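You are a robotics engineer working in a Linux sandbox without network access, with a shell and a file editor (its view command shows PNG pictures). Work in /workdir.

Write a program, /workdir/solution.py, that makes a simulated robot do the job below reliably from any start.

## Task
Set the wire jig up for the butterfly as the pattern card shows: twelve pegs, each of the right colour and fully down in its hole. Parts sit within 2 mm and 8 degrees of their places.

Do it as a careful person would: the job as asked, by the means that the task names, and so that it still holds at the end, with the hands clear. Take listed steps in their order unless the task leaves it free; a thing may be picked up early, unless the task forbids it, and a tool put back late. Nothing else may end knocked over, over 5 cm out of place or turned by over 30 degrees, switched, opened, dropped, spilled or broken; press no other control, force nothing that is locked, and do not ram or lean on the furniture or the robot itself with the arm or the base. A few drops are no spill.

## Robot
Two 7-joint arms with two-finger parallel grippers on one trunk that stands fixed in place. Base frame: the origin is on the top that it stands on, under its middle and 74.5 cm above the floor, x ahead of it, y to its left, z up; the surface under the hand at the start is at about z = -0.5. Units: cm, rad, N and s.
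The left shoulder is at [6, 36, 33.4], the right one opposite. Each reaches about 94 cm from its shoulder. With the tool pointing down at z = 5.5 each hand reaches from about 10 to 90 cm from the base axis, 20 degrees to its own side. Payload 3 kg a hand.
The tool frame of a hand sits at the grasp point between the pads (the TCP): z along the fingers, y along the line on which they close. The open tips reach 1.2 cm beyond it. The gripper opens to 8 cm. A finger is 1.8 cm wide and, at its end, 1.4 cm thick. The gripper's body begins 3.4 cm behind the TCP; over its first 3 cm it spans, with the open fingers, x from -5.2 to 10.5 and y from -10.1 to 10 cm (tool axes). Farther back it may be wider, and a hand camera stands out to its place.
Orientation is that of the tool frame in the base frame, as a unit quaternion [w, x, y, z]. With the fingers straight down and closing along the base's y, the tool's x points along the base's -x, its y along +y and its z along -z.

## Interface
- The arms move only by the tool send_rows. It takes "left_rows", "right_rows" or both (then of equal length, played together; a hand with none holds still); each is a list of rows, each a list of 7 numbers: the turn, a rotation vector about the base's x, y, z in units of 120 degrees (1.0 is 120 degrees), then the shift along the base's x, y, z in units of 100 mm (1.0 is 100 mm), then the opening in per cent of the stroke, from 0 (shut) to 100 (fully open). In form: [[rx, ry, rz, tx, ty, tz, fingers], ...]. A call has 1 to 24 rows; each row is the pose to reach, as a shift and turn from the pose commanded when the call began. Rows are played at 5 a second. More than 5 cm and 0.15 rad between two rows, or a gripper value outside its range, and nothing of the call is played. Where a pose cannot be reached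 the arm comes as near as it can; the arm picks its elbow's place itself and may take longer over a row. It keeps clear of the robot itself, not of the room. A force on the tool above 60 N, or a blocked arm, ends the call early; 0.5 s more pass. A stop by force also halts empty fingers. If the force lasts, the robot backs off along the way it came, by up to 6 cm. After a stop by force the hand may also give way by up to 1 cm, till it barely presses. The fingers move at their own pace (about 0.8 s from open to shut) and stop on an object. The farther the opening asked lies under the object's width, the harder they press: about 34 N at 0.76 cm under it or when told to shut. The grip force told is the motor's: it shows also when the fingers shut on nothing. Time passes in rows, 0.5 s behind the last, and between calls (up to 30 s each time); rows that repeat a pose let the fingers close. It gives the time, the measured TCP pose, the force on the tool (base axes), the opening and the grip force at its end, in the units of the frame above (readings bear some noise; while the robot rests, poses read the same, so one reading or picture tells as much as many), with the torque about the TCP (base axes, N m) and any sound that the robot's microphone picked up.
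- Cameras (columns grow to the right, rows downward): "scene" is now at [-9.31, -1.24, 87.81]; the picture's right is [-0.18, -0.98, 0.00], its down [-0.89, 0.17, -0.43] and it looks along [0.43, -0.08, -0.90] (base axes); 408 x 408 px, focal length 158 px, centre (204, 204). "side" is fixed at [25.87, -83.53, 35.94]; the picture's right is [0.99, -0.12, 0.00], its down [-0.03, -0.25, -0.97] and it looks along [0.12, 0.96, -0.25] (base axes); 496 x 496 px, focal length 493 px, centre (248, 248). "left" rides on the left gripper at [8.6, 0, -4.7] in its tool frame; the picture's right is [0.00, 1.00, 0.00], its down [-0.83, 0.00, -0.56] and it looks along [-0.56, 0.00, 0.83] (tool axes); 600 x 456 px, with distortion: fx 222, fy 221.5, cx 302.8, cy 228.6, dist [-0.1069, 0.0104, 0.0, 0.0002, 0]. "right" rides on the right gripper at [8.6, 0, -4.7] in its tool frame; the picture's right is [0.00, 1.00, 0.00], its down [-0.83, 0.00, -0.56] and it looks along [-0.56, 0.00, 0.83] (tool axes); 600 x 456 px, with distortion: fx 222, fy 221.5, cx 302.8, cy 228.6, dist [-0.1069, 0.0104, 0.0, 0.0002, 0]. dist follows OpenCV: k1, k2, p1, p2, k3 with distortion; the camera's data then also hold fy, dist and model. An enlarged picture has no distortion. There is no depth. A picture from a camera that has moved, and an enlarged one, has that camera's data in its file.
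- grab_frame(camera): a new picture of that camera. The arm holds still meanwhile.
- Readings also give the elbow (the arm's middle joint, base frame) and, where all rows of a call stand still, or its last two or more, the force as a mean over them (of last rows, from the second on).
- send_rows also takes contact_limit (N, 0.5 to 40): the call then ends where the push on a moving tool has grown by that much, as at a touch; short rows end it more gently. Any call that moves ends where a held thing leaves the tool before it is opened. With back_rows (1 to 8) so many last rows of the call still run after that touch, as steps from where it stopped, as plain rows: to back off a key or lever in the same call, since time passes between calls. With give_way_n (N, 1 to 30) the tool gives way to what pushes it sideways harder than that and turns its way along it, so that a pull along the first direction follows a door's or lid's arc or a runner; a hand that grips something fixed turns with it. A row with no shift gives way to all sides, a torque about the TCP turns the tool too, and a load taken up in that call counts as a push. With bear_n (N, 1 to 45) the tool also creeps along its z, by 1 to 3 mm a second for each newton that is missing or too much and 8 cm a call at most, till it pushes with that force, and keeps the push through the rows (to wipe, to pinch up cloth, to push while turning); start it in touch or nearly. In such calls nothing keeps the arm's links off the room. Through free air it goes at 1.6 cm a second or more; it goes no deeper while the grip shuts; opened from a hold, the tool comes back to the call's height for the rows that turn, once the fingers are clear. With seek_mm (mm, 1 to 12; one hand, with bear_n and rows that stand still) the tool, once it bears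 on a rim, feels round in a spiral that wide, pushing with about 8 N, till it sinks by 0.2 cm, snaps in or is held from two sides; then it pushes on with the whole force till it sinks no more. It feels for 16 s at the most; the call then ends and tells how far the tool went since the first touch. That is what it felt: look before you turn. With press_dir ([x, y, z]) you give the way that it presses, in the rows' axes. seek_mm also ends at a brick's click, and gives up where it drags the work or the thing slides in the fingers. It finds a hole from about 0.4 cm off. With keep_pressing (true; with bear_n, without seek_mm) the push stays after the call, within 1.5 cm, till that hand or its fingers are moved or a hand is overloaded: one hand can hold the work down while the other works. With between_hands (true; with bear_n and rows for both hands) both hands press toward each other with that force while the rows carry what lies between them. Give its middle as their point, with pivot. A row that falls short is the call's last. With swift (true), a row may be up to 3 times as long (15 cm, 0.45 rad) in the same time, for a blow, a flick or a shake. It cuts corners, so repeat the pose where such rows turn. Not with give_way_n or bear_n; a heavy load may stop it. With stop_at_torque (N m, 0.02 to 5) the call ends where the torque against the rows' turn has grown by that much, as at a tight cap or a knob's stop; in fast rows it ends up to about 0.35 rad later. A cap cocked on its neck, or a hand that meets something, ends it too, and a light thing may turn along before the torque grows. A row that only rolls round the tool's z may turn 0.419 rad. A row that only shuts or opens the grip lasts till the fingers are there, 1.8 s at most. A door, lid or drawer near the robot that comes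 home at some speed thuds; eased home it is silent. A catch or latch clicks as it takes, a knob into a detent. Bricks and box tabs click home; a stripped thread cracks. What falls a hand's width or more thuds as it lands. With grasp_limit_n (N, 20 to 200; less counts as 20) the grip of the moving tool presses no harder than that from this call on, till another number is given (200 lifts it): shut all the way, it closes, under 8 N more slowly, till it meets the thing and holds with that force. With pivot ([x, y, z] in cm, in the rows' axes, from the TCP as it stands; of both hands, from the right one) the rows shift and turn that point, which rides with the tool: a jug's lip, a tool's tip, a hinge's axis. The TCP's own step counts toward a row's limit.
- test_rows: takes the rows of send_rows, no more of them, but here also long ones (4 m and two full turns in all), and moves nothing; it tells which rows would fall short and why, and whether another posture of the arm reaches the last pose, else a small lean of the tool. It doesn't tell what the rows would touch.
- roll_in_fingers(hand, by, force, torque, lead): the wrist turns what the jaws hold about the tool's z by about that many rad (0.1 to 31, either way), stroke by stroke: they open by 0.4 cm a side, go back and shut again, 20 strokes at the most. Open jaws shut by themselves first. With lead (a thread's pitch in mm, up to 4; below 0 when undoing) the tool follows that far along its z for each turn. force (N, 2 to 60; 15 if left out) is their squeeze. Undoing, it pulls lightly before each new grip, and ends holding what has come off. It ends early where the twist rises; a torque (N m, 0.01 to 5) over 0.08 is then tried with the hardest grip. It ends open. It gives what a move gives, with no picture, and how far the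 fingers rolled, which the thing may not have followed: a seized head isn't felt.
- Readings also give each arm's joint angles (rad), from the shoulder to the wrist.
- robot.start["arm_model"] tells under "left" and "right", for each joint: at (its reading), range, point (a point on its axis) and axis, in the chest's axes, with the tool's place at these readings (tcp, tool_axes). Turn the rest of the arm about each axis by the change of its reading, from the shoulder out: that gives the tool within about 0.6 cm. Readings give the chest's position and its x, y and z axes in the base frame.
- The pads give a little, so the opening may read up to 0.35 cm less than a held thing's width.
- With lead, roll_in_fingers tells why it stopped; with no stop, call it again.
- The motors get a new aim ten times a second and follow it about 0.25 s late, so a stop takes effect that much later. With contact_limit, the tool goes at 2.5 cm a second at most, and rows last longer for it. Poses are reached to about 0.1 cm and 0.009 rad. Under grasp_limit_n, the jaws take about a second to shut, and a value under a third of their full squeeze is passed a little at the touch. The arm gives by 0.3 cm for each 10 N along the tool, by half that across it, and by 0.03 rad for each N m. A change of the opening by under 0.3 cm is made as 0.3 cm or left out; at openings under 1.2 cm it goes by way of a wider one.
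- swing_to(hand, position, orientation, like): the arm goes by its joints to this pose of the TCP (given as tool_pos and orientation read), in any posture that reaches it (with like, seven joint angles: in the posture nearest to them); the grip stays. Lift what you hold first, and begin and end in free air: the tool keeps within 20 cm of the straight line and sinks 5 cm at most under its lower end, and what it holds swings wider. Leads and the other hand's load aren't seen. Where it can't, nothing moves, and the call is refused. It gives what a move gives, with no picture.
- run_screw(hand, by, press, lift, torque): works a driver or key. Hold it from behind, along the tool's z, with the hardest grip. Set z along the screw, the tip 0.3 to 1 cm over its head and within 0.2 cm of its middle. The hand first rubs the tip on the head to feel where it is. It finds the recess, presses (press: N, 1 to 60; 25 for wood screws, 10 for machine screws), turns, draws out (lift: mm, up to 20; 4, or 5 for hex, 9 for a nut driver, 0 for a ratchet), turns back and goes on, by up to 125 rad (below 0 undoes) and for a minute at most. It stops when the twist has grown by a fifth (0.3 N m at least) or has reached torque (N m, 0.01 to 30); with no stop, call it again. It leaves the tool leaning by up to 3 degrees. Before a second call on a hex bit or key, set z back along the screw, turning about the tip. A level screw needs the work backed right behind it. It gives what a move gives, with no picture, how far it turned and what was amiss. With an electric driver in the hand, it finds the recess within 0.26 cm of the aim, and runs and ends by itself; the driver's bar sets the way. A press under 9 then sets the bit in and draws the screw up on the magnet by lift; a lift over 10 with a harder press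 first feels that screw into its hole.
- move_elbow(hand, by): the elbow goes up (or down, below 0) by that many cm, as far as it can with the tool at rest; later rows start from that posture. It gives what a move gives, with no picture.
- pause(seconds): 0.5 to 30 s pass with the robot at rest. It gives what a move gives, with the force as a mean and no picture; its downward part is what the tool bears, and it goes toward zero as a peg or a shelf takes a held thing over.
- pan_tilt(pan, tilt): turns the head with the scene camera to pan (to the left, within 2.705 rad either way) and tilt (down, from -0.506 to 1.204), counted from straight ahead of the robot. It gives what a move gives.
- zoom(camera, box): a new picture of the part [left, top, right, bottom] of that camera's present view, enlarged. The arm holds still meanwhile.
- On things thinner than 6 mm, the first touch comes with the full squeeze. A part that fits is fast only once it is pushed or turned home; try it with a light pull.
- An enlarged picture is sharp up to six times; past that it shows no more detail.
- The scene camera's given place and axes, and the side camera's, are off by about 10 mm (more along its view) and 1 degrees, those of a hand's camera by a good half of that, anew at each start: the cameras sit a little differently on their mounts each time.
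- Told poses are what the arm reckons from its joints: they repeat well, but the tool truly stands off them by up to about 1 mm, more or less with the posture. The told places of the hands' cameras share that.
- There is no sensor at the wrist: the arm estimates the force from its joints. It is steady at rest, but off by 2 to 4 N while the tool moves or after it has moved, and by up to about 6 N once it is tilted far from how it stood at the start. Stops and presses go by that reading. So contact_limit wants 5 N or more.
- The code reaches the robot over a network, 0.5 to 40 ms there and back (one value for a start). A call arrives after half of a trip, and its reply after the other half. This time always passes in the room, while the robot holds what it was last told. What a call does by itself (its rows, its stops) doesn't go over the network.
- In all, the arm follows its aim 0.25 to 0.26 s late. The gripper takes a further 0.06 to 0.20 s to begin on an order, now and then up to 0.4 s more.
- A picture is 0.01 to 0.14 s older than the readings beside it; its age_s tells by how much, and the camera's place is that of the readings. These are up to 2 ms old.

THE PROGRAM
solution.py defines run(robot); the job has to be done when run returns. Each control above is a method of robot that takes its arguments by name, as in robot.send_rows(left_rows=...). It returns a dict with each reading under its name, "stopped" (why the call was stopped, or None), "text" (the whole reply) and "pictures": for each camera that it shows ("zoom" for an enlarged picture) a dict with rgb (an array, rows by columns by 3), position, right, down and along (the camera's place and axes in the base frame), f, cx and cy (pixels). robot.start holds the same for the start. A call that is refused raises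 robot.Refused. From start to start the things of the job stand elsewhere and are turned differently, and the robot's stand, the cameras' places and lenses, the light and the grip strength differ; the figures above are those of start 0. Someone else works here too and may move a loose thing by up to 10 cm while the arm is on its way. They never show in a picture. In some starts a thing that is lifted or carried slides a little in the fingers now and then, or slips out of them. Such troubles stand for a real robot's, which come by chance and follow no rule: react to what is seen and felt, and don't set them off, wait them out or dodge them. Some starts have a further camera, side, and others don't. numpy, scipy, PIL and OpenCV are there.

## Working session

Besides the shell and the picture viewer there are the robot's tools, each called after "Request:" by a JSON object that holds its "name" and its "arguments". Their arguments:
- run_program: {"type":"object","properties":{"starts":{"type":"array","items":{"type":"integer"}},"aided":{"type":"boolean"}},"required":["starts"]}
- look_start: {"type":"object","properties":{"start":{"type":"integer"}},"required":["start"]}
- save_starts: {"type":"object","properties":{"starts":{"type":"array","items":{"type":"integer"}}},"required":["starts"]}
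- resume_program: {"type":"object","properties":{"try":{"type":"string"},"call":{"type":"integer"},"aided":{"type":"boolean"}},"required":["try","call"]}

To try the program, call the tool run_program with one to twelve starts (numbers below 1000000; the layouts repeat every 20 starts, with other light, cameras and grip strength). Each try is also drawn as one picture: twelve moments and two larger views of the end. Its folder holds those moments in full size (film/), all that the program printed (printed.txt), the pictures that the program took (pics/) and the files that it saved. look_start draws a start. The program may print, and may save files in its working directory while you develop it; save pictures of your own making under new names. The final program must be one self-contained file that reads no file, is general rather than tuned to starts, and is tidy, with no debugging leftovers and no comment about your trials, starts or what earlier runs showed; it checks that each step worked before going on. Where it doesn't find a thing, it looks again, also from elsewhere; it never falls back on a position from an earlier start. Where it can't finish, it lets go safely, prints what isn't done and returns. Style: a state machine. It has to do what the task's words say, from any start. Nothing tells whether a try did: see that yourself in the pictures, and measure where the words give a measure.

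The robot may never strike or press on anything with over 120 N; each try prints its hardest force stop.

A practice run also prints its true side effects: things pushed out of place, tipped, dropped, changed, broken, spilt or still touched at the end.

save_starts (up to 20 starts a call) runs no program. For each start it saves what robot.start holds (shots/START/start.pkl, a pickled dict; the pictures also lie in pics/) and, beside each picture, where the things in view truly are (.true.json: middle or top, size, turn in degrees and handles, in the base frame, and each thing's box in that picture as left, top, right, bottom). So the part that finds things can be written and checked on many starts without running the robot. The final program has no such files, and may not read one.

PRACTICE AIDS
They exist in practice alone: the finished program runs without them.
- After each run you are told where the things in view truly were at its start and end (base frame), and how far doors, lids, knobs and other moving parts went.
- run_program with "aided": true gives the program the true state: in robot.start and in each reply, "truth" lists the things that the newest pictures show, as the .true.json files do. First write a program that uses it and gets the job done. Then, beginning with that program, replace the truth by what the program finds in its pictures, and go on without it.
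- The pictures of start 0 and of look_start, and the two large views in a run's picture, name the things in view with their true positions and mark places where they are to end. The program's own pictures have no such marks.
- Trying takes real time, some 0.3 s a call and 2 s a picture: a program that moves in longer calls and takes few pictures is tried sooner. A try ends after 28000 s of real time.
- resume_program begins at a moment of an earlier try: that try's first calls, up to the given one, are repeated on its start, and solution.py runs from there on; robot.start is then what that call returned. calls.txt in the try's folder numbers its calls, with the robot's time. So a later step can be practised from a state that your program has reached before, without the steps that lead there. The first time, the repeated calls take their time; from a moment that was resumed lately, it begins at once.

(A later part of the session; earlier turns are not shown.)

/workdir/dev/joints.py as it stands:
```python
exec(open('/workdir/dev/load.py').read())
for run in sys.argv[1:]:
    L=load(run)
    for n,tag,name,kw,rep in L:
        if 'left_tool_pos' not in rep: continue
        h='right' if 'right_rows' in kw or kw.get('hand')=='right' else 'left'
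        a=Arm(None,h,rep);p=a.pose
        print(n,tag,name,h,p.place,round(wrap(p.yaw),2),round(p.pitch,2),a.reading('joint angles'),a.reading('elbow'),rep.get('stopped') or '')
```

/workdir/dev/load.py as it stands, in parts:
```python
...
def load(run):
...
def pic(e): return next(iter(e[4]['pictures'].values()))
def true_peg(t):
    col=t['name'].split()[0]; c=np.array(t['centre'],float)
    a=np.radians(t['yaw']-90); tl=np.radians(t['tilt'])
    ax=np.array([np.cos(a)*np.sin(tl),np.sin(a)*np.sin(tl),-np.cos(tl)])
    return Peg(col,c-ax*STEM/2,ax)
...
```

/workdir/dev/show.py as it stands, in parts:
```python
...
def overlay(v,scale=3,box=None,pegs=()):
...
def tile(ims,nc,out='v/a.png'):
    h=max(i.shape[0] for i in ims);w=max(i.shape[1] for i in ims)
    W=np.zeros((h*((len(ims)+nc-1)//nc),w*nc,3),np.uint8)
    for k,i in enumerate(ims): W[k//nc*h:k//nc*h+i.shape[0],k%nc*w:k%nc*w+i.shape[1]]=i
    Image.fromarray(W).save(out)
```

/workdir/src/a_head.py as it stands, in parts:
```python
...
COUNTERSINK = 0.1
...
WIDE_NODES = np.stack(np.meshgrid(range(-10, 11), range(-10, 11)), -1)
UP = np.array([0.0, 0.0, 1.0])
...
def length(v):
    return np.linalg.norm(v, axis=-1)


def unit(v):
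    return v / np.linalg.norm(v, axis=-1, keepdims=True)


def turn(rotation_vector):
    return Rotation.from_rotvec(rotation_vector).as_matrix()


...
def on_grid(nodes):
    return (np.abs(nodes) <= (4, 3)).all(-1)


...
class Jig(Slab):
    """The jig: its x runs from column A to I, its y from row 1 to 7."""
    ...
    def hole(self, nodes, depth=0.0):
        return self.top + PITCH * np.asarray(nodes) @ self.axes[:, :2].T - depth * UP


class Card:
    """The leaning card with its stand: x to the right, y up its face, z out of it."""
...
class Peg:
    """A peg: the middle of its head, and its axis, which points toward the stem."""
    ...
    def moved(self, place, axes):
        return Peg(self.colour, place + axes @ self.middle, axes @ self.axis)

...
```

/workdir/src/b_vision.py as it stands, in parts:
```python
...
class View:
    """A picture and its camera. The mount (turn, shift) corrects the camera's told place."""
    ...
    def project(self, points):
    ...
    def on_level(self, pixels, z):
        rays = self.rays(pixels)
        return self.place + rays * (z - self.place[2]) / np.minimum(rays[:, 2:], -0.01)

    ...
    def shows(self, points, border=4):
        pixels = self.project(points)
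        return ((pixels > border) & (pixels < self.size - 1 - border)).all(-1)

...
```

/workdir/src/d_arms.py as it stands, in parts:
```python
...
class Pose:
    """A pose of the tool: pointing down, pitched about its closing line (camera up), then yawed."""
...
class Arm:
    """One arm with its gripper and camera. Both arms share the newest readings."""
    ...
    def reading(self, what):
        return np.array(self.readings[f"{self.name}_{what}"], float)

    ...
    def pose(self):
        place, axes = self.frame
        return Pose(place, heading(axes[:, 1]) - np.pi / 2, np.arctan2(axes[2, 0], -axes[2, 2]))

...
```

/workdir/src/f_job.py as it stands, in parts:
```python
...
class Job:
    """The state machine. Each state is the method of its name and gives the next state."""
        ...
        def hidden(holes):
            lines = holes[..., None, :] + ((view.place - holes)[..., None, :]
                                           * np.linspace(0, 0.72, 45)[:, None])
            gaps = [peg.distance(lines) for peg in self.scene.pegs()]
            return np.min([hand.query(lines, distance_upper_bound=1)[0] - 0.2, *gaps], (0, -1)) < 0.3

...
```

```bash
cd /workdir && python3 dev/joints.py runs/010_start16 | awk '$1>=325 && $1<=352' | cut -c1-220; grep -n "hold\|feel True" runs/010_start16/trace.txt | cut -c1-220 | sed 's/np.float64//g'; sed -n 230,400p runs/010_start0/trace.txt | grep "hold\|feel True" | sed 's/np.float64//g'
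```

```text
328 survey send_rows right [37.71 -0.68 22.02] -0.01 0.0 [ 0.8  -0.05  0.04  2.45  0.01  0.75  0.84] [ 10.39 -31.    65.4 ] 
329 survey pause left [42.01 32.99 58.01] 0.0 0.0 [ 0.07 -0.55  0.01  1.96  0.01  1.72  0.08] [-3.29 36.49 64.68] 
333 survey send_rows right [27.65 11.32 22.01] 0.0 0.0 [ 0.94  0.07  0.2   2.3  -0.01  0.77  1.15] [ 10.7 -26.7  64.4] 
334 survey pause left [42.   33.   58.02] 0.0 0.0 [ 0.07 -0.55  0.01  1.96  0.01  1.72  0.08] [-3.29 36.49 64.68] 
340 hand_over send_rows right [32.99  0.01 15.  ] 1.57 -0.01 [ 0.76  0.04  0.17  2.57 -0.01  0.52 -0.63] [ 11.9  -28.5   64.61] 
341 hand_over send_rows right [33.06 -0.04 15.03] 1.57 -0.77 [ 0.67  0.02  0.22  2.63  1.89  0.47 -2.46] [ 11.7 -29.1  64.8] 
342 hand_over swing_to left [39.96 14.03 33.02] 0.0 0.0 [ 0.56 -0.43  0.02  2.52  0.01  1.06  0.57] [ 0.98 38.9  65.51] 
343 hand_over pause left [39.97 14.02 32.98] 0.0 0.0 [ 0.56 -0.43  0.02  2.52  0.01  1.05  0.57] [ 1.01 38.89 65.59] 
345 hand_over send_rows left [33.33  8.04 23.72] -1.5 -0.74 [ 1.54 -0.69 -0.97  3.01  0.27  0.09 -1.21] [12.4  52.59 60.8 ] stopped in row 14 (left hand): the arm was blocked (forearm on something outside); the commanded
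346 recover send_rows left [33.18  8.9  24.85] -1.5 -0.74 [ 1.44 -0.72 -0.89  3.02  0.25  0.15 -1.19] [10.1  53.69 60.6 ] stopped in row 2 (left hand): the arm was blocked; the commanded pose is now the measured one
347 recover send_rows left [33.07  8.9  24.93] -1.51 -0.73 [ 1.43 -0.72 -0.88  3.02  0.24  0.15 -1.18] [ 9.9  53.7  60.59] stopped in row 2 (left hand): the arm was blocked (forearm on something outside); the commanded p
348 recover send_rows left [32.88  8.94 25.01] -1.51 -0.73 [ 1.42 -0.72 -0.87  3.03  0.24  0.17 -1.18] [ 9.7  53.7  60.59] stopped in row 2 (left hand): the arm was blocked; the commanded pose is now the measured one
349 recover send_rows left [32.78  8.98 24.97] -1.52 -0.72 [ 1.42 -0.73 -0.86  3.03  0.24  0.17 -1.18] [ 9.51 53.7  60.61] stopped in row 2 (left hand): the arm was blocked (forearm on something outside); the commanded p
350 recover send_rows left [32.7   9.   25.05] -1.52 -0.72 [ 1.41 -0.73 -0.85  3.03  0.24  0.18 -1.18] [ 9.4 53.7 60.6] stopped in row 2 (left hand): the arm was blocked; the commanded pose is now the measured one
351 recover send_rows left [32.66  9.04 25.08] -1.52 -0.72 [ 1.4  -0.73 -0.85  3.03  0.24  0.18 -1.17] [ 9.31 53.78 60.6 ] stopped in row 2 (left hand): the arm was blocked; the commanded pose is now the measured one
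352 recover send_rows left [32.44  8.05 25.18] -1.52 -0.72 [ 1.44 -0.71 -0.84  3.02  0.27  0.16 -1.17] [10.   53.01 60.99] stopped in row 2 (left hand): the arm was blocked; the commanded pose is now the measured one
43:118    hold ((0.8666666666666667), (0.7666666666666667), array([-0.06, -0.  , -0.01]), (0.016545388306474933)) [-0.08  0.    0.71] [34.47  2.85  6.63] err [ 0.07  0.05 -0.07] tilt 0/1
45:123    feel True [0.05 0.04 0.57] [ 2.  -0.2  1.1]
60:151    hold ((0.8166666666666667), (0.9), array([-0.11,  0.03,  0.05]), (0.01973456622117609)) [-0.04 -0.    0.68] [26.16  1.68  6.71] err [0.06 0.08 0.01] tilt 0/0
62:156    feel True [0.07 0.   0.51] [1.7 0.9 1.1]
77:184    hold ((0.6166666666666667), (0.9833333333333333), array([-0.27,  0.06,  0.19]), (0.0668232599132436)) [-0.29  0.06  0.79] [24.94  6.02  6.56] err [ 0.34  0.12 -0.14] tilt 4/0
79:187    feel True [0.06 0.05 1.35] [ 0.7 -0.4  2. ]
84:194    hold ((0.6), (0.8), array([-0.18, -0.03,  0.08]), (0.17741192730879596)) [-0.29  0.06  0.79] [24.7   6.07  6.82] err [ 0.3   0.07 -0.18] tilt 0/4
86:199    feel True [-0.03  0.04  1.47] [-0.8  0.5 -0.1]
101:227    hold ((0.6333333333333333), (0.8666666666666667), array([-0.16,  0.04,  0.09]), (0.06207712861612118)) [-0.03  0.    0.61] [30.59  5.35  6.77] err [ 0.09  0.05 -0.03] tilt 0/0
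103:229    feel True [0.09 0.01 0.55] [ 1.2 -0.2  0.8]
118:256    hold ((0.65), (1.0), array([-0.27,  0.03,  0.14]), (0.0691039643622449)) [-0.26  0.03  0.75] [36.06 -1.29  6.62] err [ 0.36  0.11 -0.18] tilt 4/0
120:258    feel True [ 0.02 -0.02  1.55] [0.  0.1 0.1]
125:265    hold ((0.95), (0.9833333333333333), array([-0.1 , -0.01,  0.11]), (0.15442211844921022)) [-0.26  0.03  0.75] [35.88 -1.39  6.77] err [ 0.38  0.11 -0.13] tilt 0/4
127:269    feel True [0.28 0.01 0.72] [4.  0.1 1.4]
140:293    hold ((0.36666666666666664), (0.8166666666666667), array([-0.13,  0.06, -0.04]), (1.581783536822899)) [-1.28  0.06  0.52] [29.73 22.96  5.93] err [ 0.03  0.26 -0.07] tilt 91/91
141:300    hold ((0.75), (0.6666666666666666), array([-0.25, -0.02, -0.14]), (1.854904750541134)) [-1.28  0.06  0.52] [32.96  0.86 15.13] err [-0.04  0.26  0.13] tilt 45/45
181:337    hold ((0.6166666666666667), (0.85), array([-0.07, -0.06,  0.04]), (1.5415439724201)) [-1.35  0.01  0.56] [28.48 11.36 21.46] err [ 0.28  0.06 -0.14] tilt 89/91
182:344    hold ((0.75), (0.7), array([-0.24,  0.05, -0.14]), (1.845652954444807)) [-1.35  0.01  0.56] [33.06  0.94 15.17] err [0.06 0.34 0.07] tilt 44/47
228:385    hold ((0.7166666666666667), (0.8333333333333334), array([-0.04,  0.02,  0.08]), (1.519155417061802)) [-1.35  0.01  0.56] [28.49 11.29 21.44] err [ 0.39  0.09 -0.16] tilt 88/91
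229:392    hold ((0.85), (0.7166666666666667), array([-0.06, -0.01, -0.01]), (1.643958224437481)) [-1.35  0.01  0.56] [32.97  1.   15.2 ] err [-0.03  0.3   0.1 ] tilt 44/47
262:425    hold ((0.7166666666666667), (0.8), array([-0.06,  0.03,  0.05]), (1.5059849070526217)) [-1.35  0.01  0.56] [28.48 11.24 21.48] err [ 0.28  0.04 -0.12] tilt 88/91
263:432    hold ((0.75), (0.8333333333333334), array([-0.  ,  0.05, -0.03]), (1.5714834395605126)) [-1.35  0.01  0.56] [33.    1.05 15.14] err [-0.    0.35  0.14] tilt 44/47
268:439    feel True [0.03 0.01 0.12] [ 0.3 -0.6  0.3]
429    hold ((0.7166666666666667), (0.9333333333333333), array([-0.3 ,  0.02,  0.18]), (0.062292387716318114)) [-0.27  0.02  0.75] [32.87 -5.52  6.43] err [ 0.27 -0.02 -0.17] tilt 4/0
434    feel True [ 0.14 -0.06  1.39] [-0.4 -0.4  1.9]
441    hold ((0.9833333333333333), (0.9666666666666667), array([-0.07, -0.01,  0.02]), (0.1285254834954628)) [-0.27  0.02  0.75] [32.67 -5.51  6.59] err [ 0.27 -0.01 -0.11] tilt 0/4
444    feel True [ 0.11 -0.02  1.4 ] [ 1.4 -1.5  3. ]
475    hold ((0.4666666666666667), (0.85), array([-0.22,  0.03,  0.08]), (0.03372481518967607)) [-0.23  0.03  0.76] [25.71 -9.98  6.57] err [ 0.21  0.02 -0.13] tilt 2/1
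477    feel True [ 0.06 -0.07  1.42] [ 1.5 -1.4  1.4]
484    hold ((0.7166666666666667), (0.95), array([-0.01, -0.03,  0.03]), (0.053876307806639365)) [-0.23  0.03  0.76] [25.47 -9.99  6.67] err [ 0.17  0.01 -0.03] tilt 0/2
486    feel True [ 0.1  -0.03  1.46] [ 0.3 -0.2  1.8]
517    hold ((0.9666666666666667), (0.8833333333333333), array([-0.14, -0.01,  0.06]), (0.008944617796196448)) [0.04 0.   0.66] [22.48 -5.16  6.67] err [ 0.08  0.04 -0.03] tilt 0/0
519    feel True [ 0.07 -0.04  1.42] [ 0.5 -1.   0.1]
526    hold ((0.65), (0.8666666666666667), array([-0.12,  0.03,  0.03]), (0.007843341058848992)) [0.04 0.   0.66] [22.45 -5.22  6.65] err [ 0.05 -0.02 -0.05] tilt 0/0
529    feel True [ 0.04 -0.04  1.4 ] [0.3 0.1 0.1]
557    hold ((0.7333333333333333), (0.6666666666666666), array([-0.07,  0.01,  0.04]), (0.01339310830453671)) [ 0.   -0.    0.67] [29.76 -8.97  6.66] err [ 0.06  0.03 -0.04] tilt 0/0
562    feel True [ 0.1  -0.01  0.55] [ 0.5 -0.7  1.3]
591    hold ((0.95), (0.95), array([-0.13, -0.01,  0.07]), (0.049605550506628265)) [ 0.01 -0.    0.65] [25.41 -1.76  6.68] err [ 0.11  0.04 -0.02] tilt 0/0
594    feel True [ 0.07 -0.01  0.57] [-0.3 -0.4  2.3]
623    hold ((0.9333333333333333), (0.9666666666666667), array([-0.23, -0.01,  0.15]), (0.08766068325592226)) [0.01 0.   0.64] [19.63 -8.57  6.68] err [ 0.13  0.03 -0.02] tilt 0/1
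625    feel True [ 0.07 -0.01  1.48] [ 0.1 -1.1  2.6]
632    hold ((0.8), (0.9666666666666667), array([-0.2 ,  0.01,  0.13]), (0.085176153968771)) [0.01 0.   0.64] [19.63 -8.67  6.71] err [0.13 0.03 0.01] tilt 0/0
634    feel True [0.08 0.   1.49] [ 2.2 -1.5  1.6]
```

```bash
cd /workdir && cat > dev/t_h.py <<'E'
exec(open('/workdir/dev/load.py').read())
def holds(run,tags=('insert','hand_over')):
    L=load(run); out=[]
    for e in L:
        n,tag,name,kw,rep=e
        if name=='state': st=rep
        elif 'left_tool_pos' in rep: rd=rep
        if name=='zoom' and tag in tags:
            h=kw['camera']; m,w,zw,held=st['arms'][h]
            if not held: continue
            a=Arm(None,h,rd); v=View(pic(e),m,zw); p=Peg(*held).moved(*a.frame)
            T=[true_peg(t) for t in rep.get('truth') or [] if t['name']==p.colour+' jig peg']
            t=min(T,key=lambda t:length(t.middle-p.middle)) if T else None
            out.append((n,a,v,p,t))
    return out
if __name__=='__main__':
    H=holds(sys.argv[1]); ns=[int(x) for x in sys.argv[2:]]
    tile([overlay(v,1,None,[p]) for n,a,v,p,t in H if n in ns],3)
E
python3 dev/t_h.py runs/010_start0 118 149 192 225 429 623
```

```text
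(no output)
```

View /workdir/v/a.png

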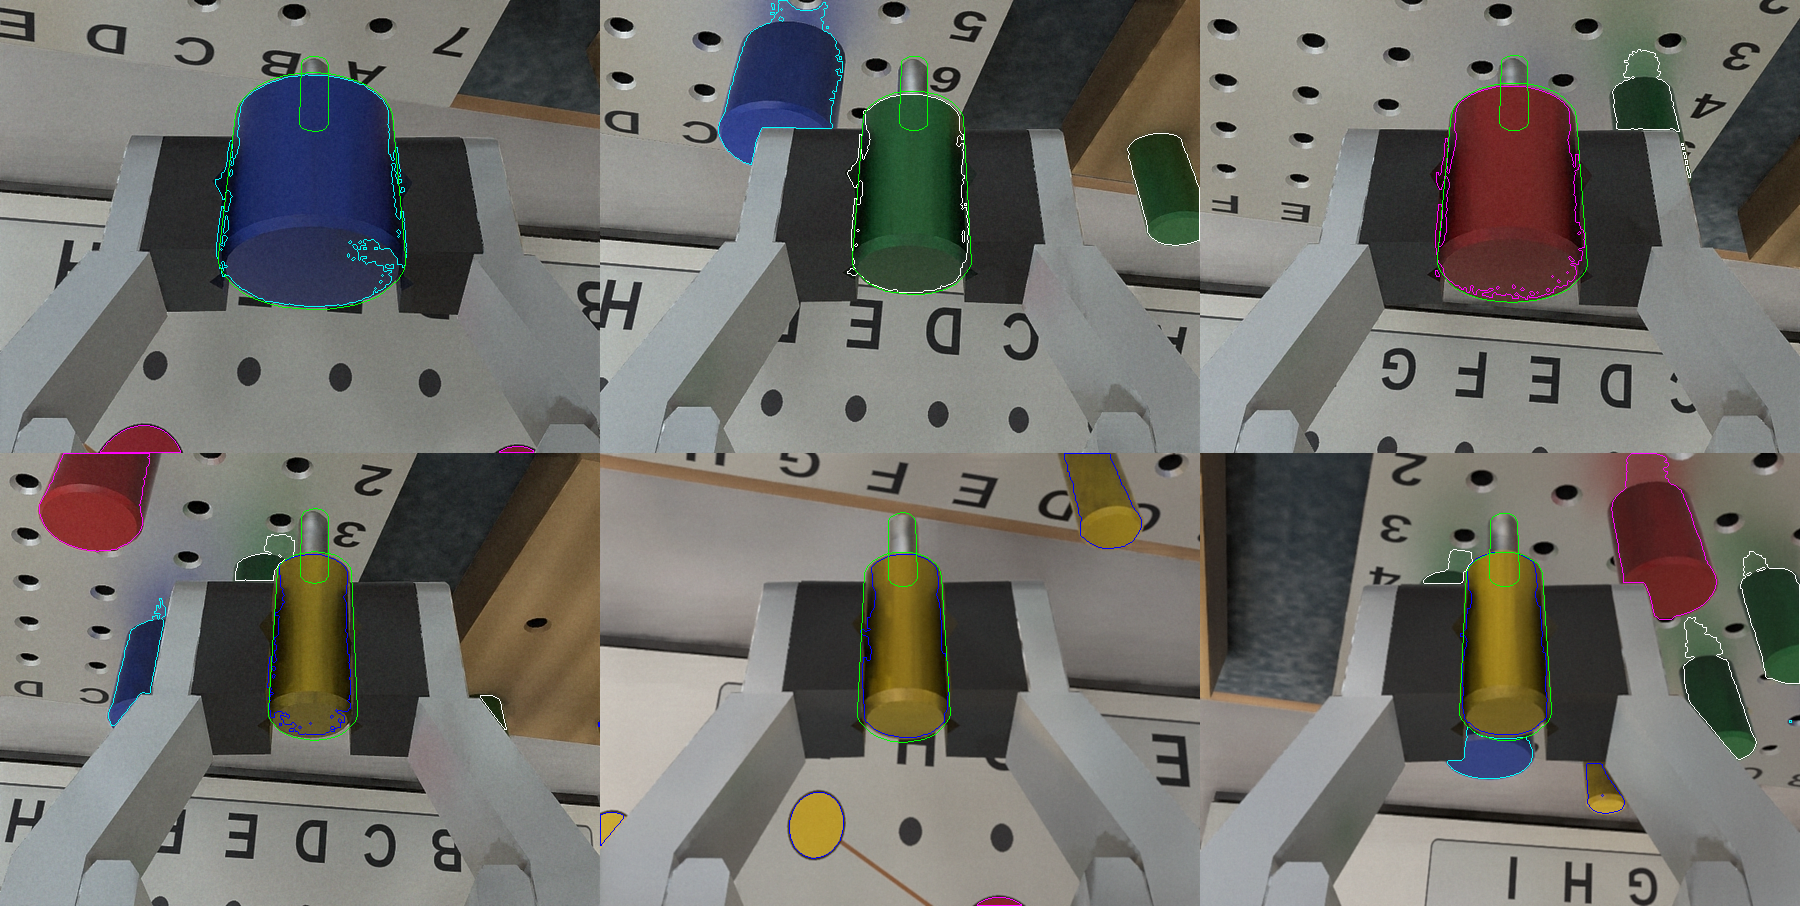

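```bash
cd /workdir && cat > dev/t_f.py <<'E'
exec(open('/workdir/dev/load.py').read())
class R: pass
def job_at(L,n0):
    for e in L:
        n,tag,name,kw,rep=e
        if name=='state': st=rep
        elif 'left_tool_pos' in rep: rd=rep
        if n==n0 and name!='state': break
    r=R(); r.start=L[0][4]; j=Job(r); j.arm.readings.update(rd)
    if st['arm']!=j.arm.name: j.arm,j.other=j.other,j.arm
    for a in (j.arm,j.other):
        a.mount,a.white,a.zoom_white,h=st['arms'][a.name]; a.held=h and Peg(*h); a.opening=0 if h else a.reading('width')
    s=j.scene; s.jig=st['jig'] and Jig(*st['jig']); s.card=st['card'] and Card(*st['card']); s.filled=st['filled']; s.loose=[Peg(*p) for p in st['loose']]; j.peg=st['peg'] and Peg(*st['peg'])
    a=j.arm if kw.get('camera')==j.arm.name else j.other
    v=View(pic(e),a.mount,a.zoom_white if name=='zoom' else a.white) if rep['pictures'] else None
    return j,v
if __name__=='__main__':
    L=load(sys.argv[1]); ims=[]
    fj=follow_jig
    def follow_jig(view,jig,hidden):
        holes = jig.hole(WIDE_NODES, COUNTERSINK)
        gaps, indices = cKDTree(view.on_level(view.spots, holes[0, 0, 2])).query(holes)
        in_sight = view.shows(holes, 8) & ~hidden(holes) & (unit(view.place - holes)[..., 2] > 0.5)
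        found = in_sight & (gaps < 0.25)
        evidence = ndimage.convolve(2 * found - in_sight.astype(int), np.ones((7, 9), int))
        print((found&on_grid(WIDE_NODES)).sum(),evidence[10,10],evidence[3:-3,4:-4].max())
        im=cv2.resize(view.picture['rgb'],None,fx=1.5,fy=1.5)
        for h,s,f in zip(holes.reshape(-1,3),in_sight.ravel(),found.ravel()):
            if s: cv2.circle(im,tuple(((view.project(h)+.5)*1.5).astype(int).tolist()),6,(0,255,0) if f else (255,0,0),1)
        ims.append(im); return fj(view,jig,hidden)
    for n in sys.argv[2:]:
        j,v=job_at(L,int(n))
        with suppress(Setback): j.follow_jig(v)
    tile(ims,2)
E
python3 dev/t_f.py runs/010_start0 233 292 320 348
```

```text
23 23 25
51 51 53
51 51 55
51 51 51
```

View /workdir/v/a.png

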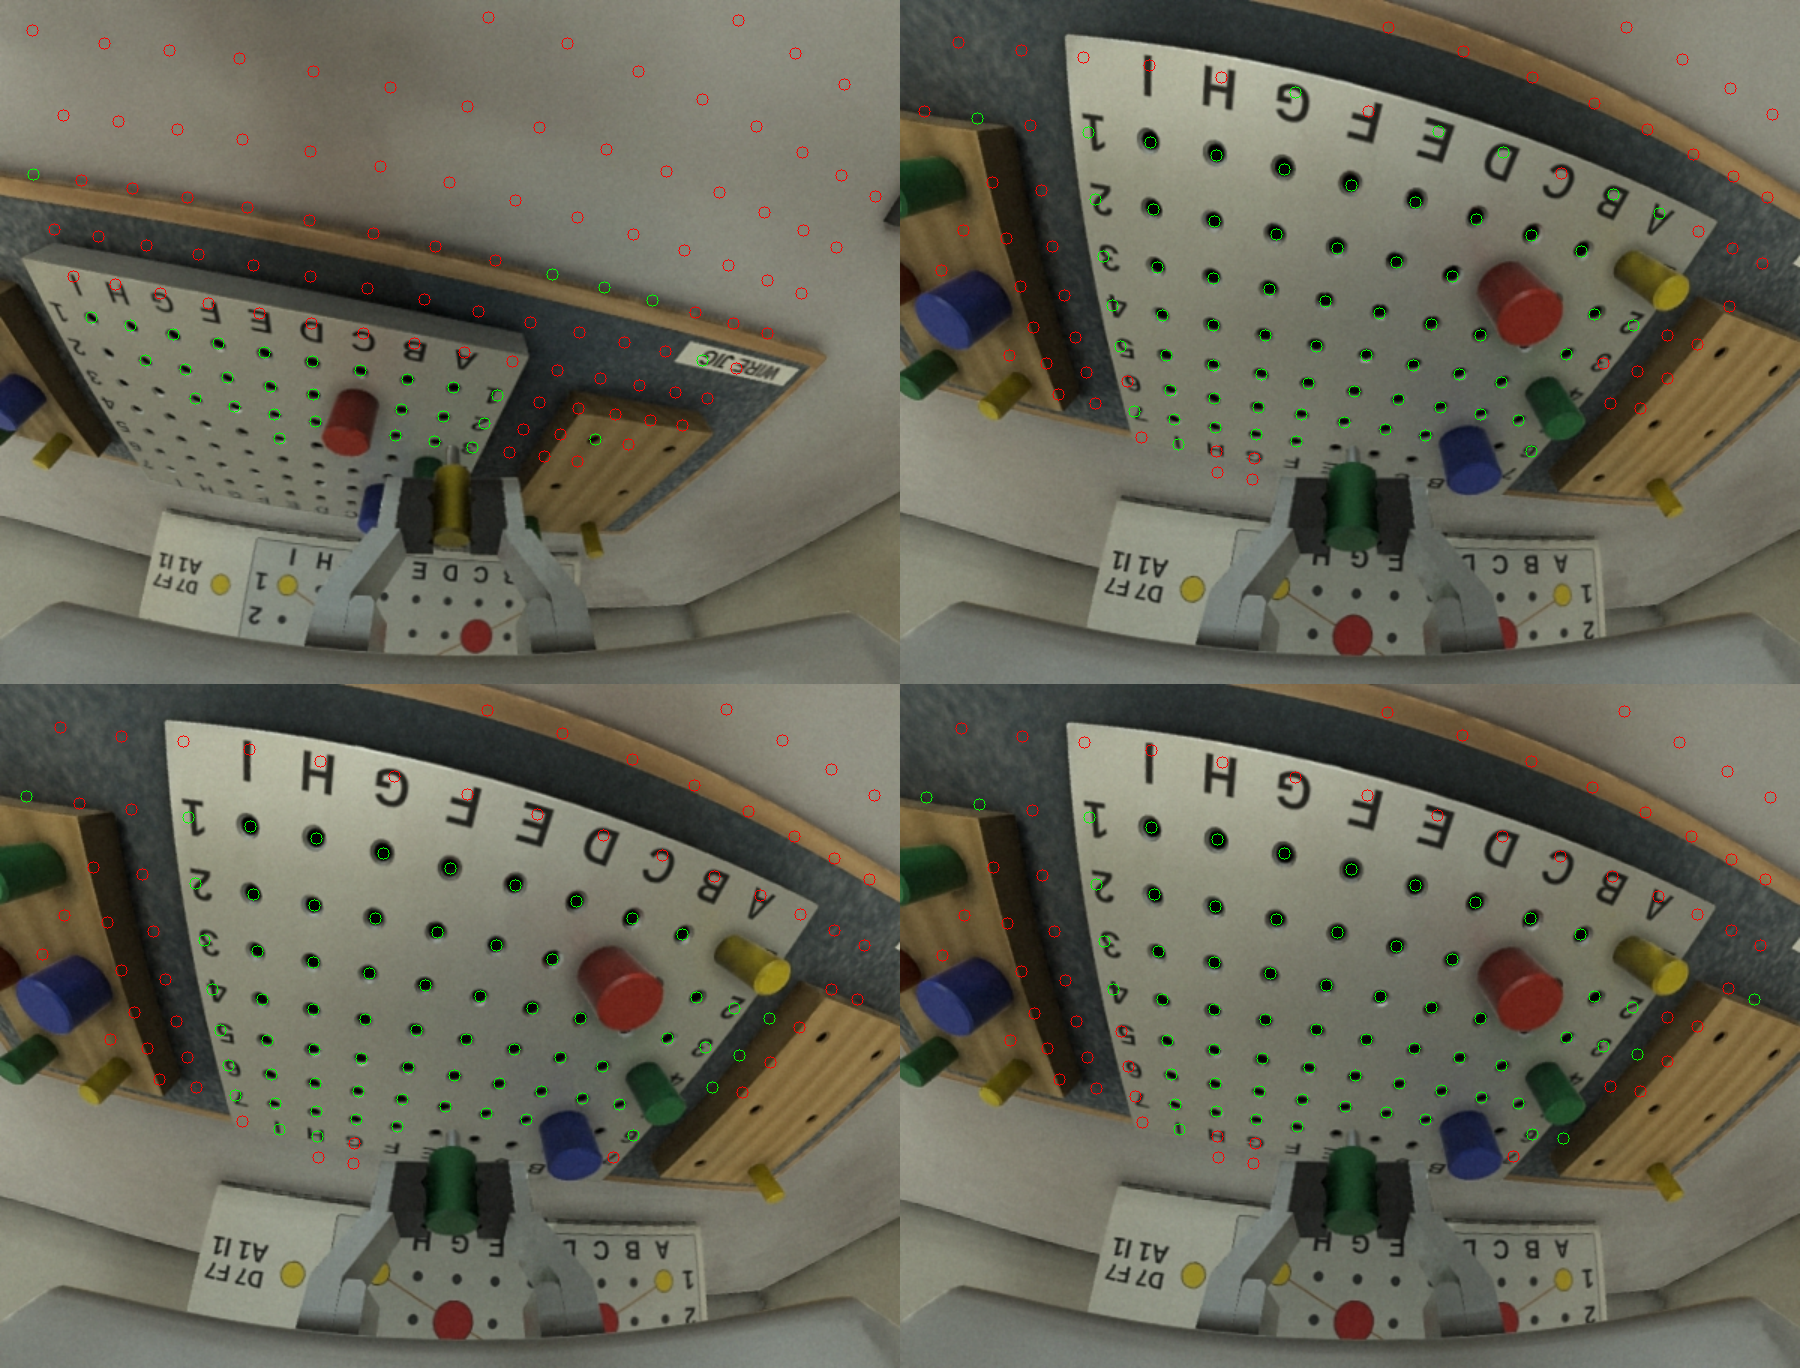

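```bash
cd /workdir && cat > /tmp/c.py <<'E'
import json,glob,numpy as np
for s in range(20):
    T={}
    for f in glob.glob(f'shots/{s}/pics/*.true.json')+glob.glob(f'shots/{s}/*.true.json'):
        d=json.load(open(f)); d=d if isinstance(d,list) else d.get('things',d)
        for t in d: T[t['name']]=t
    print(s,[(k,v.get('centre') or v.get('top'),v.get('yaw'))+((v.get('size'),) if s==0 else ()) for k,v in T.items() if 'peg' not in k])
E
python3 /tmp/c.py; python3 - <<'E'
import pickle,numpy as np
s=pickle.load(open('/workdir/shots/0/start.pkl','rb')); print(s['arm_model']['left'])
E
```

```text
0 [('wire jig', [27.4, -2.2, 1.2], -103.0, [21.0, 17.0, 1.8]), ('pattern card', [56.4, -2.3, 12.7], -99.0, [42.0, 19.3, 26.5])]
1 [('wire jig', [32.9, -0.6, 1.7], -91.0), ('pattern card', [61.2, -2.6, 13.2], -86.0)]
2 [('wire jig', [31.4, -2.5, 1.6], -79.0), ('pattern card', [54.0, 10.1, 13.1], -83.0)]
3 [('wire jig', [29.4, 2.4, 1.2], -173.0), ('pattern card', [54.5, 12.6, 12.8], -75.0), ('wire jig board', [31.9, 2.6, -0.1], -78.0)]
4 [('wire jig', [30.6, 0.9, 1.3], -91.0), ('pattern card', [57.4, 7.2, 12.9], -92.0)]
5 [('wire jig', [25.4, 7.7, 1.6], -87.0), ('pattern card', [49.5, 20.2, 13.2], -88.0)]
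6 [('wire jig', [26.2, -0.7, 1.5], -87.0), ('pattern card', [52.2, -5.6, 13.1], -95.0)]
7 [('wire jig', [26.8, 1.8, 0.7], -175.0), ('pattern card', [50.6, -4.4, 12.3], -94.0)]
8 [('wire jig', [27.1, -1.2, 1.2], -103.0), ('pattern card', [53.2, 4.2, 12.7], -108.0), ('wire jig board', [27.1, -1.2, -0.1], -103.0)]
9 [('wire jig', [33.9, -6.5, 1.2], -92.0), ('pattern card', [57.6, 4.3, 12.8], -86.0)]
10 [('wire jig', [27.6, 1.4, 0.9], -76.0), ('pattern card', [52.6, 7.4, 12.5], -75.0)]
11 [('wire jig', [29.3, 4.5, 1.3], -83.0), ('pattern card', [53.9, 1.7, 12.8], -85.0)]
12 [('wire jig', [26.8, 0.9, 0.9], -76.0), ('pattern card', [48.3, 15.0, 12.5], -78.0)]
13 [('wire jig', [27.6, 1.8, 1.0], -23.0), ('pattern card', [52.6, -4.0, 12.5], -97.0)]
14 [('wire jig', [26.1, 3.1, 0.9], -172.0), ('pattern card', [53.4, -4.6, 12.5], -97.0)]
15 [('wire jig', [29.3, 0.5, 0.8], -79.0), ('pattern card', [54.7, 6.2, 12.4], -71.0)]
16 [('wire jig', [29.7, -2.7, 1.1], -97.0), ('pattern card', [53.3, -10.2, 12.6], -100.0)]
17 [('wire jig', [28.4, -1.9, 0.8], -5.0), ('pattern card', [52.9, -12.0, 12.4], -94.0)]
18 [('wire jig', [27.9, 2.4, 1.4], -102.0), ('pattern card', [55.6, 9.3, 13.0], -95.0)]
19 [('wire jig', [27.5, 11.4, 1.7], 83.0), ('pattern card', [56.2, 9.9, 13.2], -78.0)]
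{'at': [0.31172, 0.01798, 0.09355, 2.11848, -0.00227, 1.00514, 0.40631], 'range': [[-2.86234, 2.86234], [-1.72788, 1.72788], [-2.86234, 2.86234], [0.10472, 3.03687], [-2.86234, 2.86234], [-0.57596, 3.12414], [-3.64774, 2.07694]], 'point': [[6.0, 36.0, 0.0], [6.0, 36.0, 0.0], [6.54, 35.83, 31.6], [14.12, 32.57, 31.45], [47.97, 18.03, 17.84], [47.97, 18.03, 17.84], [56.06, 14.55, 7.14]], 'axis': [[0.0, 0.0, -1.0], [0.3067, 0.9518, 0.0], [-0.0171, 0.0055, -0.9998], [0.3942, 0.919, -0.0017], [-0.7756, 0.3336, 0.5359], [0.3953, 0.9186, 0.0002], [-0.0002, -0.0001, 1.0]], 'slides': [False, False, False, False, False, False, False], 'tcp': [56.06, 14.56, -2.86], 'tool_axes': [[-1.0, 0.0001, -0.0002], [0.0001, 1.0, 0.0001], [0.0002, 0.0001, -1.0]]}
```

View /workdir/runs/010_start16/film.png

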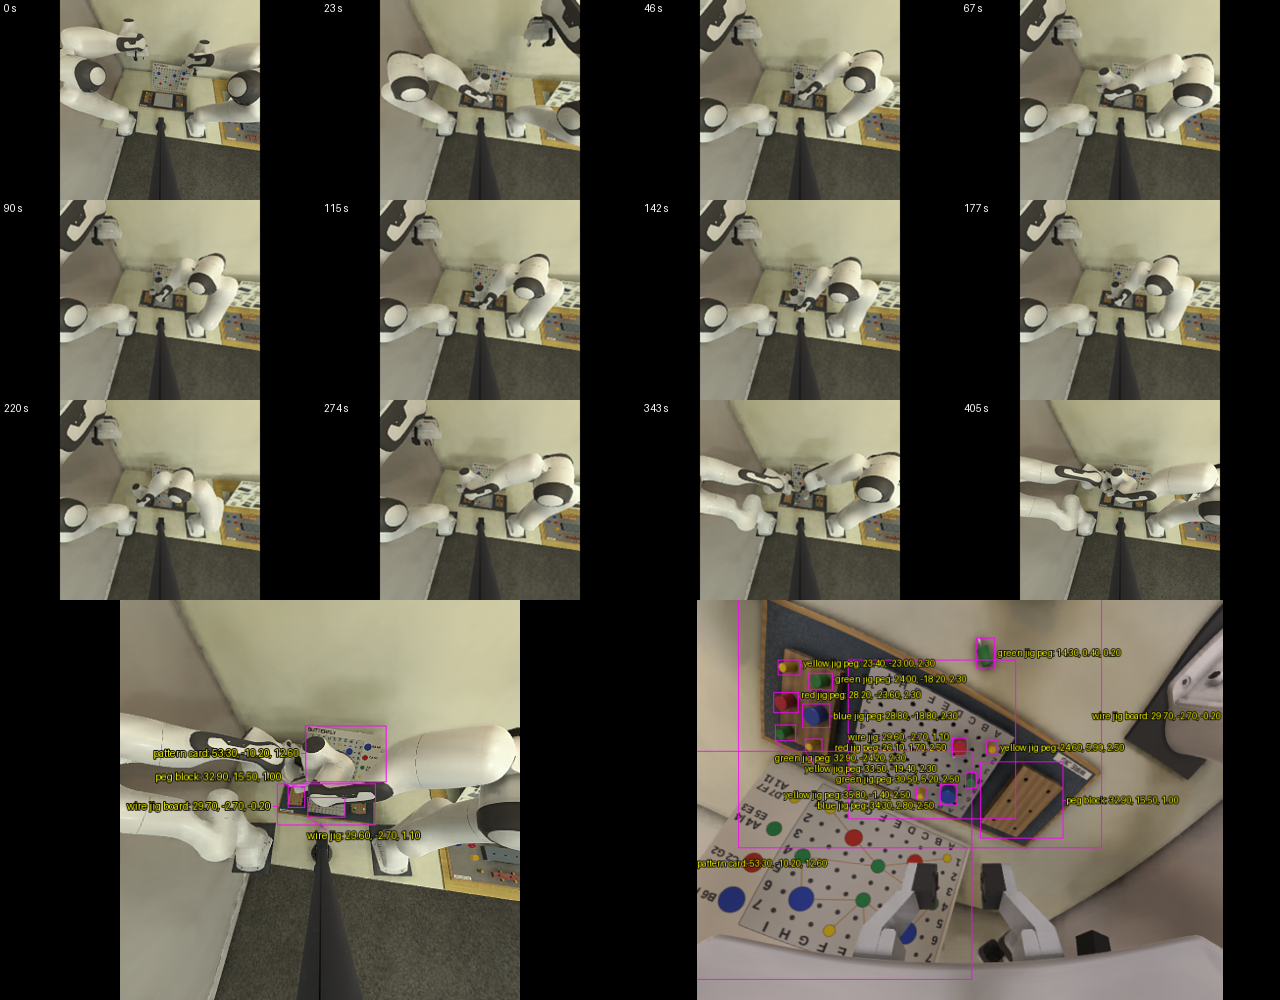

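```bash
cd /workdir && cat > dev/kin.py <<'E'
exec(open('/workdir/dev/load.py').read())
S0=pickle.load(open('/workdir/shots/0/start.pkl','rb'))
def fk(q,h='left'):
    m=S0['arm_model'][h]; R=np.eye(3); t=np.array([0,0,33.4]); pts=[]
    for a,p,d in zip(m['axis'],m['point'],np.array(q)-m['at']):
        p=np.array(p); pts.append(R@p+t); r=turn(np.array(a)*d); t=t+R@(p-r@p); R=R@r
    return R@m['tcp']+t, R@np.array(m['tool_axes']).T, np.array(pts)
def ik(pose,q,h='left',w=1.0):
    def f(x):
        p,R,pts=fk(x,h); s,e,wr=pts[0],pts[3],pts[5]
        n=unit(np.cross(wr-s,UP))
        return np.r_[p-pose.place,30*Rotation.from_matrix(R@pose.axes.T).as_rotvec(),w*x[2]]
    return least_squares(f,q).x
if __name__=='__main__':
  for P in [(31,-6,18),(30,-9,18),(28,-10,18)]:
    for a in (-30,0,15,30,45):
        yaw=-np.pi/2-np.radians(a); q=np.array([1,0,0,2.3,0,.9,-.5]); print(P,a)
        for pitch in np.linspace(0,-np.pi/2,13):
            q=ik(Pose(P,yaw,pitch),q)
            if round(np.degrees(pitch))%30==0: pts=fk(q)[2]; print('    ',round(np.degrees(pitch)),q,pts[3],pts[5],pts[6])
E
python3 dev/kin.py
```

```text
(31, -6, 18) -30
     0 [ 1.03  0.07 -0.    2.43 -0.    0.65 -0.01] [11.29 27.1  64.38] [26.49  1.56 38.7 ] [30.99 -6.01 28.  ]
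     -30 [ 0.99  0.05 -0.    2.73 -0.16 -0.16  0.11] [11.3  27.84 64.58] [22.9  10.02 31.55] [28.49 -1.68 26.66]
     -60 [ 1.02  0.39  0.    2.79 -0.02 -1.08 -0.  ] [16.28 19.13 59.41] [19.82 13.33 20.73] [26.66  1.49 23.  ]
     -90 [ 1.03  0.84  0.    2.54 -0.02 -1.8  -0.  ] [21.02 11.21 48.46] [20.6 11.9  9.2] [25.99  2.66 18.  ]
(31, -6, 18) 0
     0 [ 1.03  0.07  0.    2.43 -0.    0.65 -0.54] [11.29 27.1  64.38] [26.49  1.57 38.7 ] [30.99 -6.   28.  ]
     -30 [ 1.11  0.03 -0.    2.56  1.26  0.24 -1.66] [10.08 27.86 64.77] [22.22  3.64 36.34] [30.99 -1.   26.66]
     -60 [ 0.93  0.03 -0.    2.61  2.18  0.69 -2.67] [11.5  28.66 64.75] [26.96  8.01 35.13] [30.99  2.66 23.  ]
     -90 [ 0.74  0.23  0.    2.69  2.29  1.42 -2.97] [17.27 25.8  62.31] [29.53 14.7  26.69] [30.99  4.   18.  ]
(31, -6, 18) 15
     0 [ 1.03  0.07  0.    2.43 -0.    0.65 -0.8 ] [11.29 27.1  64.38] [26.49  1.57 38.7 ] [30.99 -6.   28.  ]
     -30 [ 1.03  0.03 -0.    2.54  1.11  0.41 -1.81] [10.66 28.24 64.78] [24.94  4.47 36.97] [32.28 -1.17 26.66]
     -60 [ 0.84  0.07  0.    2.57  1.81  0.84 -2.57] [12.9  28.25 64.37] [30.05  8.99 34.76] [33.23  2.37 23.  ]
     -90 [ 0.65  0.29 -0.    2.57  1.95  1.47 -2.89] [19.59 25.67 61.25] [34.2  14.57 26.52] [33.58  3.66 18.  ]
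(31, -6, 18) 30
     0 [ 1.03  0.07  0.    2.43 -0.    0.65 -1.06] [11.29 27.11 64.38] [26.49  1.57 38.7 ] [30.99 -6.   28.  ]
     -30 [ 0.97  0.04  0.    2.5   0.97  0.58 -1.95] [11.49 28.05 64.6 ] [27.67  4.61 37.56] [33.49 -1.67 26.66]
     -60 [ 0.77  0.13 -0.    2.48  1.49  1.   -2.53] [14.83 27.39 63.64] [33.75  8.96 34.58] [35.32  1.5  23.  ]
     -90 [ 0.6   0.38 -0.    2.43  1.65  1.54 -2.8 ] [21.87 25.06 59.77] [38.81 13.39 26.31] [35.99  2.66 18.  ]
(31, -6, 18) 45
     0 [ 1.03  0.07 -0.    2.43 -0.    0.65 -1.32] [11.29 27.11 64.38] [26.49  1.57 38.7 ] [30.99 -6.   28.  ]
     -30 [ 0.92  0.08 -0.    2.43  0.83  0.74 -2.09] [12.5  27.42 64.24] [30.23  4.06 38.11] [34.53 -2.46 26.66]
     -60 [ 0.73  0.21  0.    2.36  1.23  1.16 -2.52] [16.99 26.16 62.54] [37.51  7.78 34.55] [37.12  0.13 23.  ]
     -90 [ 0.59  0.47  0.    2.26  1.39  1.65 -2.73] [23.98 23.95 57.86] [43.15 11.12 26.08] [38.06  1.08 18.  ]
(30, -9, 18) -30
     0 [ 1.08  0.12 -0.    2.36 -0.    0.67  0.03] [11.63 25.43 63.79] [25.85 -1.24 38.7 ] [29.99 -9.01 28.  ]
     -30 [ 1.26  0.11 -0.04  2.62  0.67 -0.13 -0.51] [ 9.82 25.1  63.95] [17.79  3.6  32.07] [27.5  -4.66 26.65]
     -60 [ 1.11  0.41  0.    2.72  0.06 -1.04 -0.  ] [15.02 17.93 59.07] [18.82 10.33 20.73] [25.66 -1.51 23.  ]
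     -90 [ 1.1   0.84  0.    2.48  0.05 -1.75  0.01] [19.11 10.15 48.45] [19.72  8.97  9.2 ] [24.99 -0.34 18.  ]
(30, -9, 18) 0
     0 [ 1.08  0.12  0.    2.36 -0.    0.67 -0.49] [11.63 25.43 63.79] [25.85 -1.23 38.7 ] [29.99 -9.   28.  ]
     -30 [ 1.16  0.08 -0.    2.51  1.24  0.21 -1.59] [10.27 26.2  64.26] [21.19  1.18 36.03] [29.99 -4.   26.66]
     -60 [ 1.    0.07  0.    2.54  2.25  0.65 -2.68] [11.74 27.11 64.3 ] [26.04  4.99 35.17] [29.99 -0.34 23.  ]
     -90 [ 0.82  0.25  0.    2.65  2.38  1.39 -2.97] [16.78 24.37 61.95] [28.52 11.7  26.68] [29.99  1.   18.  ]
(30, -9, 18) 15
     0 [ 1.08  0.12 -0.    2.36 -0.    0.67 -0.75] [11.63 25.43 63.79] [25.85 -1.23 38.7 ] [29.99 -9.   28.  ]
     -30 [ 1.09  0.07  0.    2.49  1.11  0.39 -1.75] [10.92 26.64 64.3 ] [23.95  1.9  36.73] [31.28 -4.17 26.66]
     -60 [ 0.92  0.11 -0.    2.52  1.87  0.8  -2.56] [13.03 26.83 63.95] [29.01  6.02 34.73] [32.23 -0.63 23.  ]
     -90 [ 0.73  0.31 -0.    2.54  2.02  1.44 -2.88] [19.08 24.24 60.92] [33.15 11.59 26.51] [32.58  0.66 18.  ]
(30, -9, 18) 30
     0 [ 1.08  0.12 -0.    2.36 -0.    0.67 -1.01] [11.63 25.43 63.79] [25.85 -1.23 38.7 ] [29.99 -9.   28.  ]
     -30 [ 1.02  0.09 -0.    2.44  0.97  0.56 -1.9 ] [11.76 26.53 64.12] [26.72  1.99 37.36] [32.49 -4.67 26.66]
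     -60 [ 0.84  0.16 -0.    2.44  1.54  0.97 -2.51] [14.85 26.06 63.23] [32.67  6.06 34.5 ] [34.32 -1.5  23.  ]
     -90 [ 0.68  0.39 -0.    2.4   1.72  1.52 -2.79] [21.35 23.63 59.44] [37.73 10.44 26.27] [34.99 -0.34 18.  ]
(30, -9, 18) 45
     0 [ 1.08  0.12  0.    2.36 -0.    0.67 -1.28] [11.63 25.44 63.79] [25.85 -1.23 38.7 ] [29.99 -9.   28.  ]
     -30 [ 0.98  0.12  0.    2.38  0.84  0.72 -2.04] [12.76 25.96 63.74] [29.31  1.41 37.94] [33.53 -5.46 26.66]
     -60 [ 0.8   0.24 -0.    2.32  1.27  1.13 -2.49] [16.91 24.86 62.1 ] [36.43  4.95 34.44] [36.12 -2.87 23.  ]
     -90 [ 0.66  0.49  0.    2.23  1.45  1.62 -2.72] [23.46 22.54 57.5 ] [42.06  8.22 26.02] [37.06 -1.92 18.  ]
(28, -10, 18) -30
     0 [ 1.12  0.12 -0.    2.36 -0.    0.67  0.08] [11.16 25.2  63.79] [24.2  -2.06 38.7 ] [ 27.99 -10.01  28.  ]
     -30 [ 0.94  0.12 -0.    2.52 -1.25 -0.06  1.16] [13.03 26.4  63.82] [28.26  5.65 34.15] [25.49 -5.68 26.66]
     -60 [ 1.13  0.07  0.    2.53 -2.99  0.5   3.05] [10.39 26.64 64.38] [21.92  2.13 35.95] [23.66 -2.51 23.  ]
     -90 [ 1.17  0.2  -0.    2.73 -3.02  1.37  3.12] [11.62 22.71 62.7 ] [17.84  8.04 26.8 ] [22.99 -1.34 18.  ]
(28, -10, 18) 0
     0 [ 1.12  0.12  0.    2.36 -0.    0.67 -0.45] [11.16 25.2  63.79] [24.19 -2.06 38.7 ] [ 27.99 -10.    28.  ]
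     -30 [ 1.22  0.08 -0.    2.51  1.26  0.18 -1.56] [ 9.74 25.9  64.24] [19.19  0.4  35.9 ] [27.99 -5.   26.66]
     -60 [ 1.05  0.07 -0.    2.54  2.32  0.63 -2.7 ] [11.19 26.88 64.33] [24.26  3.94 35.26] [27.99 -1.34 23.  ]
     -90 [ 0.89  0.24  0.    2.66  2.44  1.39 -2.99] [15.87 23.9  62.09] [26.66 10.7  26.71] [27.99  0.   18.  ]
(28, -10, 18) 15
     0 [ 1.12  0.12 -0.    2.36 -0.    0.67 -0.71] [11.16 25.2  63.79] [24.19 -2.06 38.7 ] [ 27.99 -10.    28.  ]
     -30 [ 1.14  0.07 -0.    2.49  1.13  0.36 -1.73] [10.38 26.42 64.32] [21.96  1.09 36.62] [29.28 -5.17 26.66]
     -60 [ 0.97  0.1   0.    2.52  1.93  0.77 -2.57] [12.37 26.63 64.03] [27.1   4.95 34.78] [30.23 -1.63 23.  ]
     -90 [ 0.79  0.3   0.    2.56  2.08  1.43 -2.9 ] [18.16 23.75 61.13] [31.28 10.55 26.54] [30.58 -0.34 18.  ]
(28, -10, 18) 30
     0 [ 1.12  0.12 -0.    2.36 -0.    0.67 -0.97] [11.16 25.2  63.79] [24.19 -2.05 38.7 ] [ 27.99 -10.    28.  ]
     -30 [ 1.08  0.09 -0.    2.45  1.    0.53 -1.88] [11.19 26.36 64.17] [24.75  1.17 37.26] [30.49 -5.67 26.66]
     -60 [ 0.9   0.15  0.    2.45  1.59  0.94 -2.51] [14.08 25.86 63.38] [30.69  5.03 34.52] [32.32 -2.5  23.  ]
     -90 [ 0.73  0.38 -0.    2.42  1.76  1.5  -2.81] [20.42 23.12 59.73] [35.83  9.38 26.32] [32.99 -1.34 18.  ]
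(28, -10, 18) 45
     0 [ 1.12  0.12  0.    2.36 -0.    0.67 -1.23] [11.16 25.21 63.79] [24.19 -2.05 38.7 ] [ 27.99 -10.    28.  ]
     -30 [ 1.03  0.12  0.    2.39  0.86  0.7  -2.02] [12.14 25.81 63.82] [27.36  0.59 37.84] [31.53 -6.46 26.66]
     -60 [ 0.85  0.23 -0.    2.34  1.31  1.11 -2.49] [16.07 24.64 62.32] [34.43  3.95 34.44] [34.12 -3.87 23.  ]
     -90 [ 0.7   0.47 -0.    2.26  1.49  1.6  -2.73] [22.52 22.03 57.86] [40.13  7.15 26.06] [35.06 -2.92 18.  ]
```

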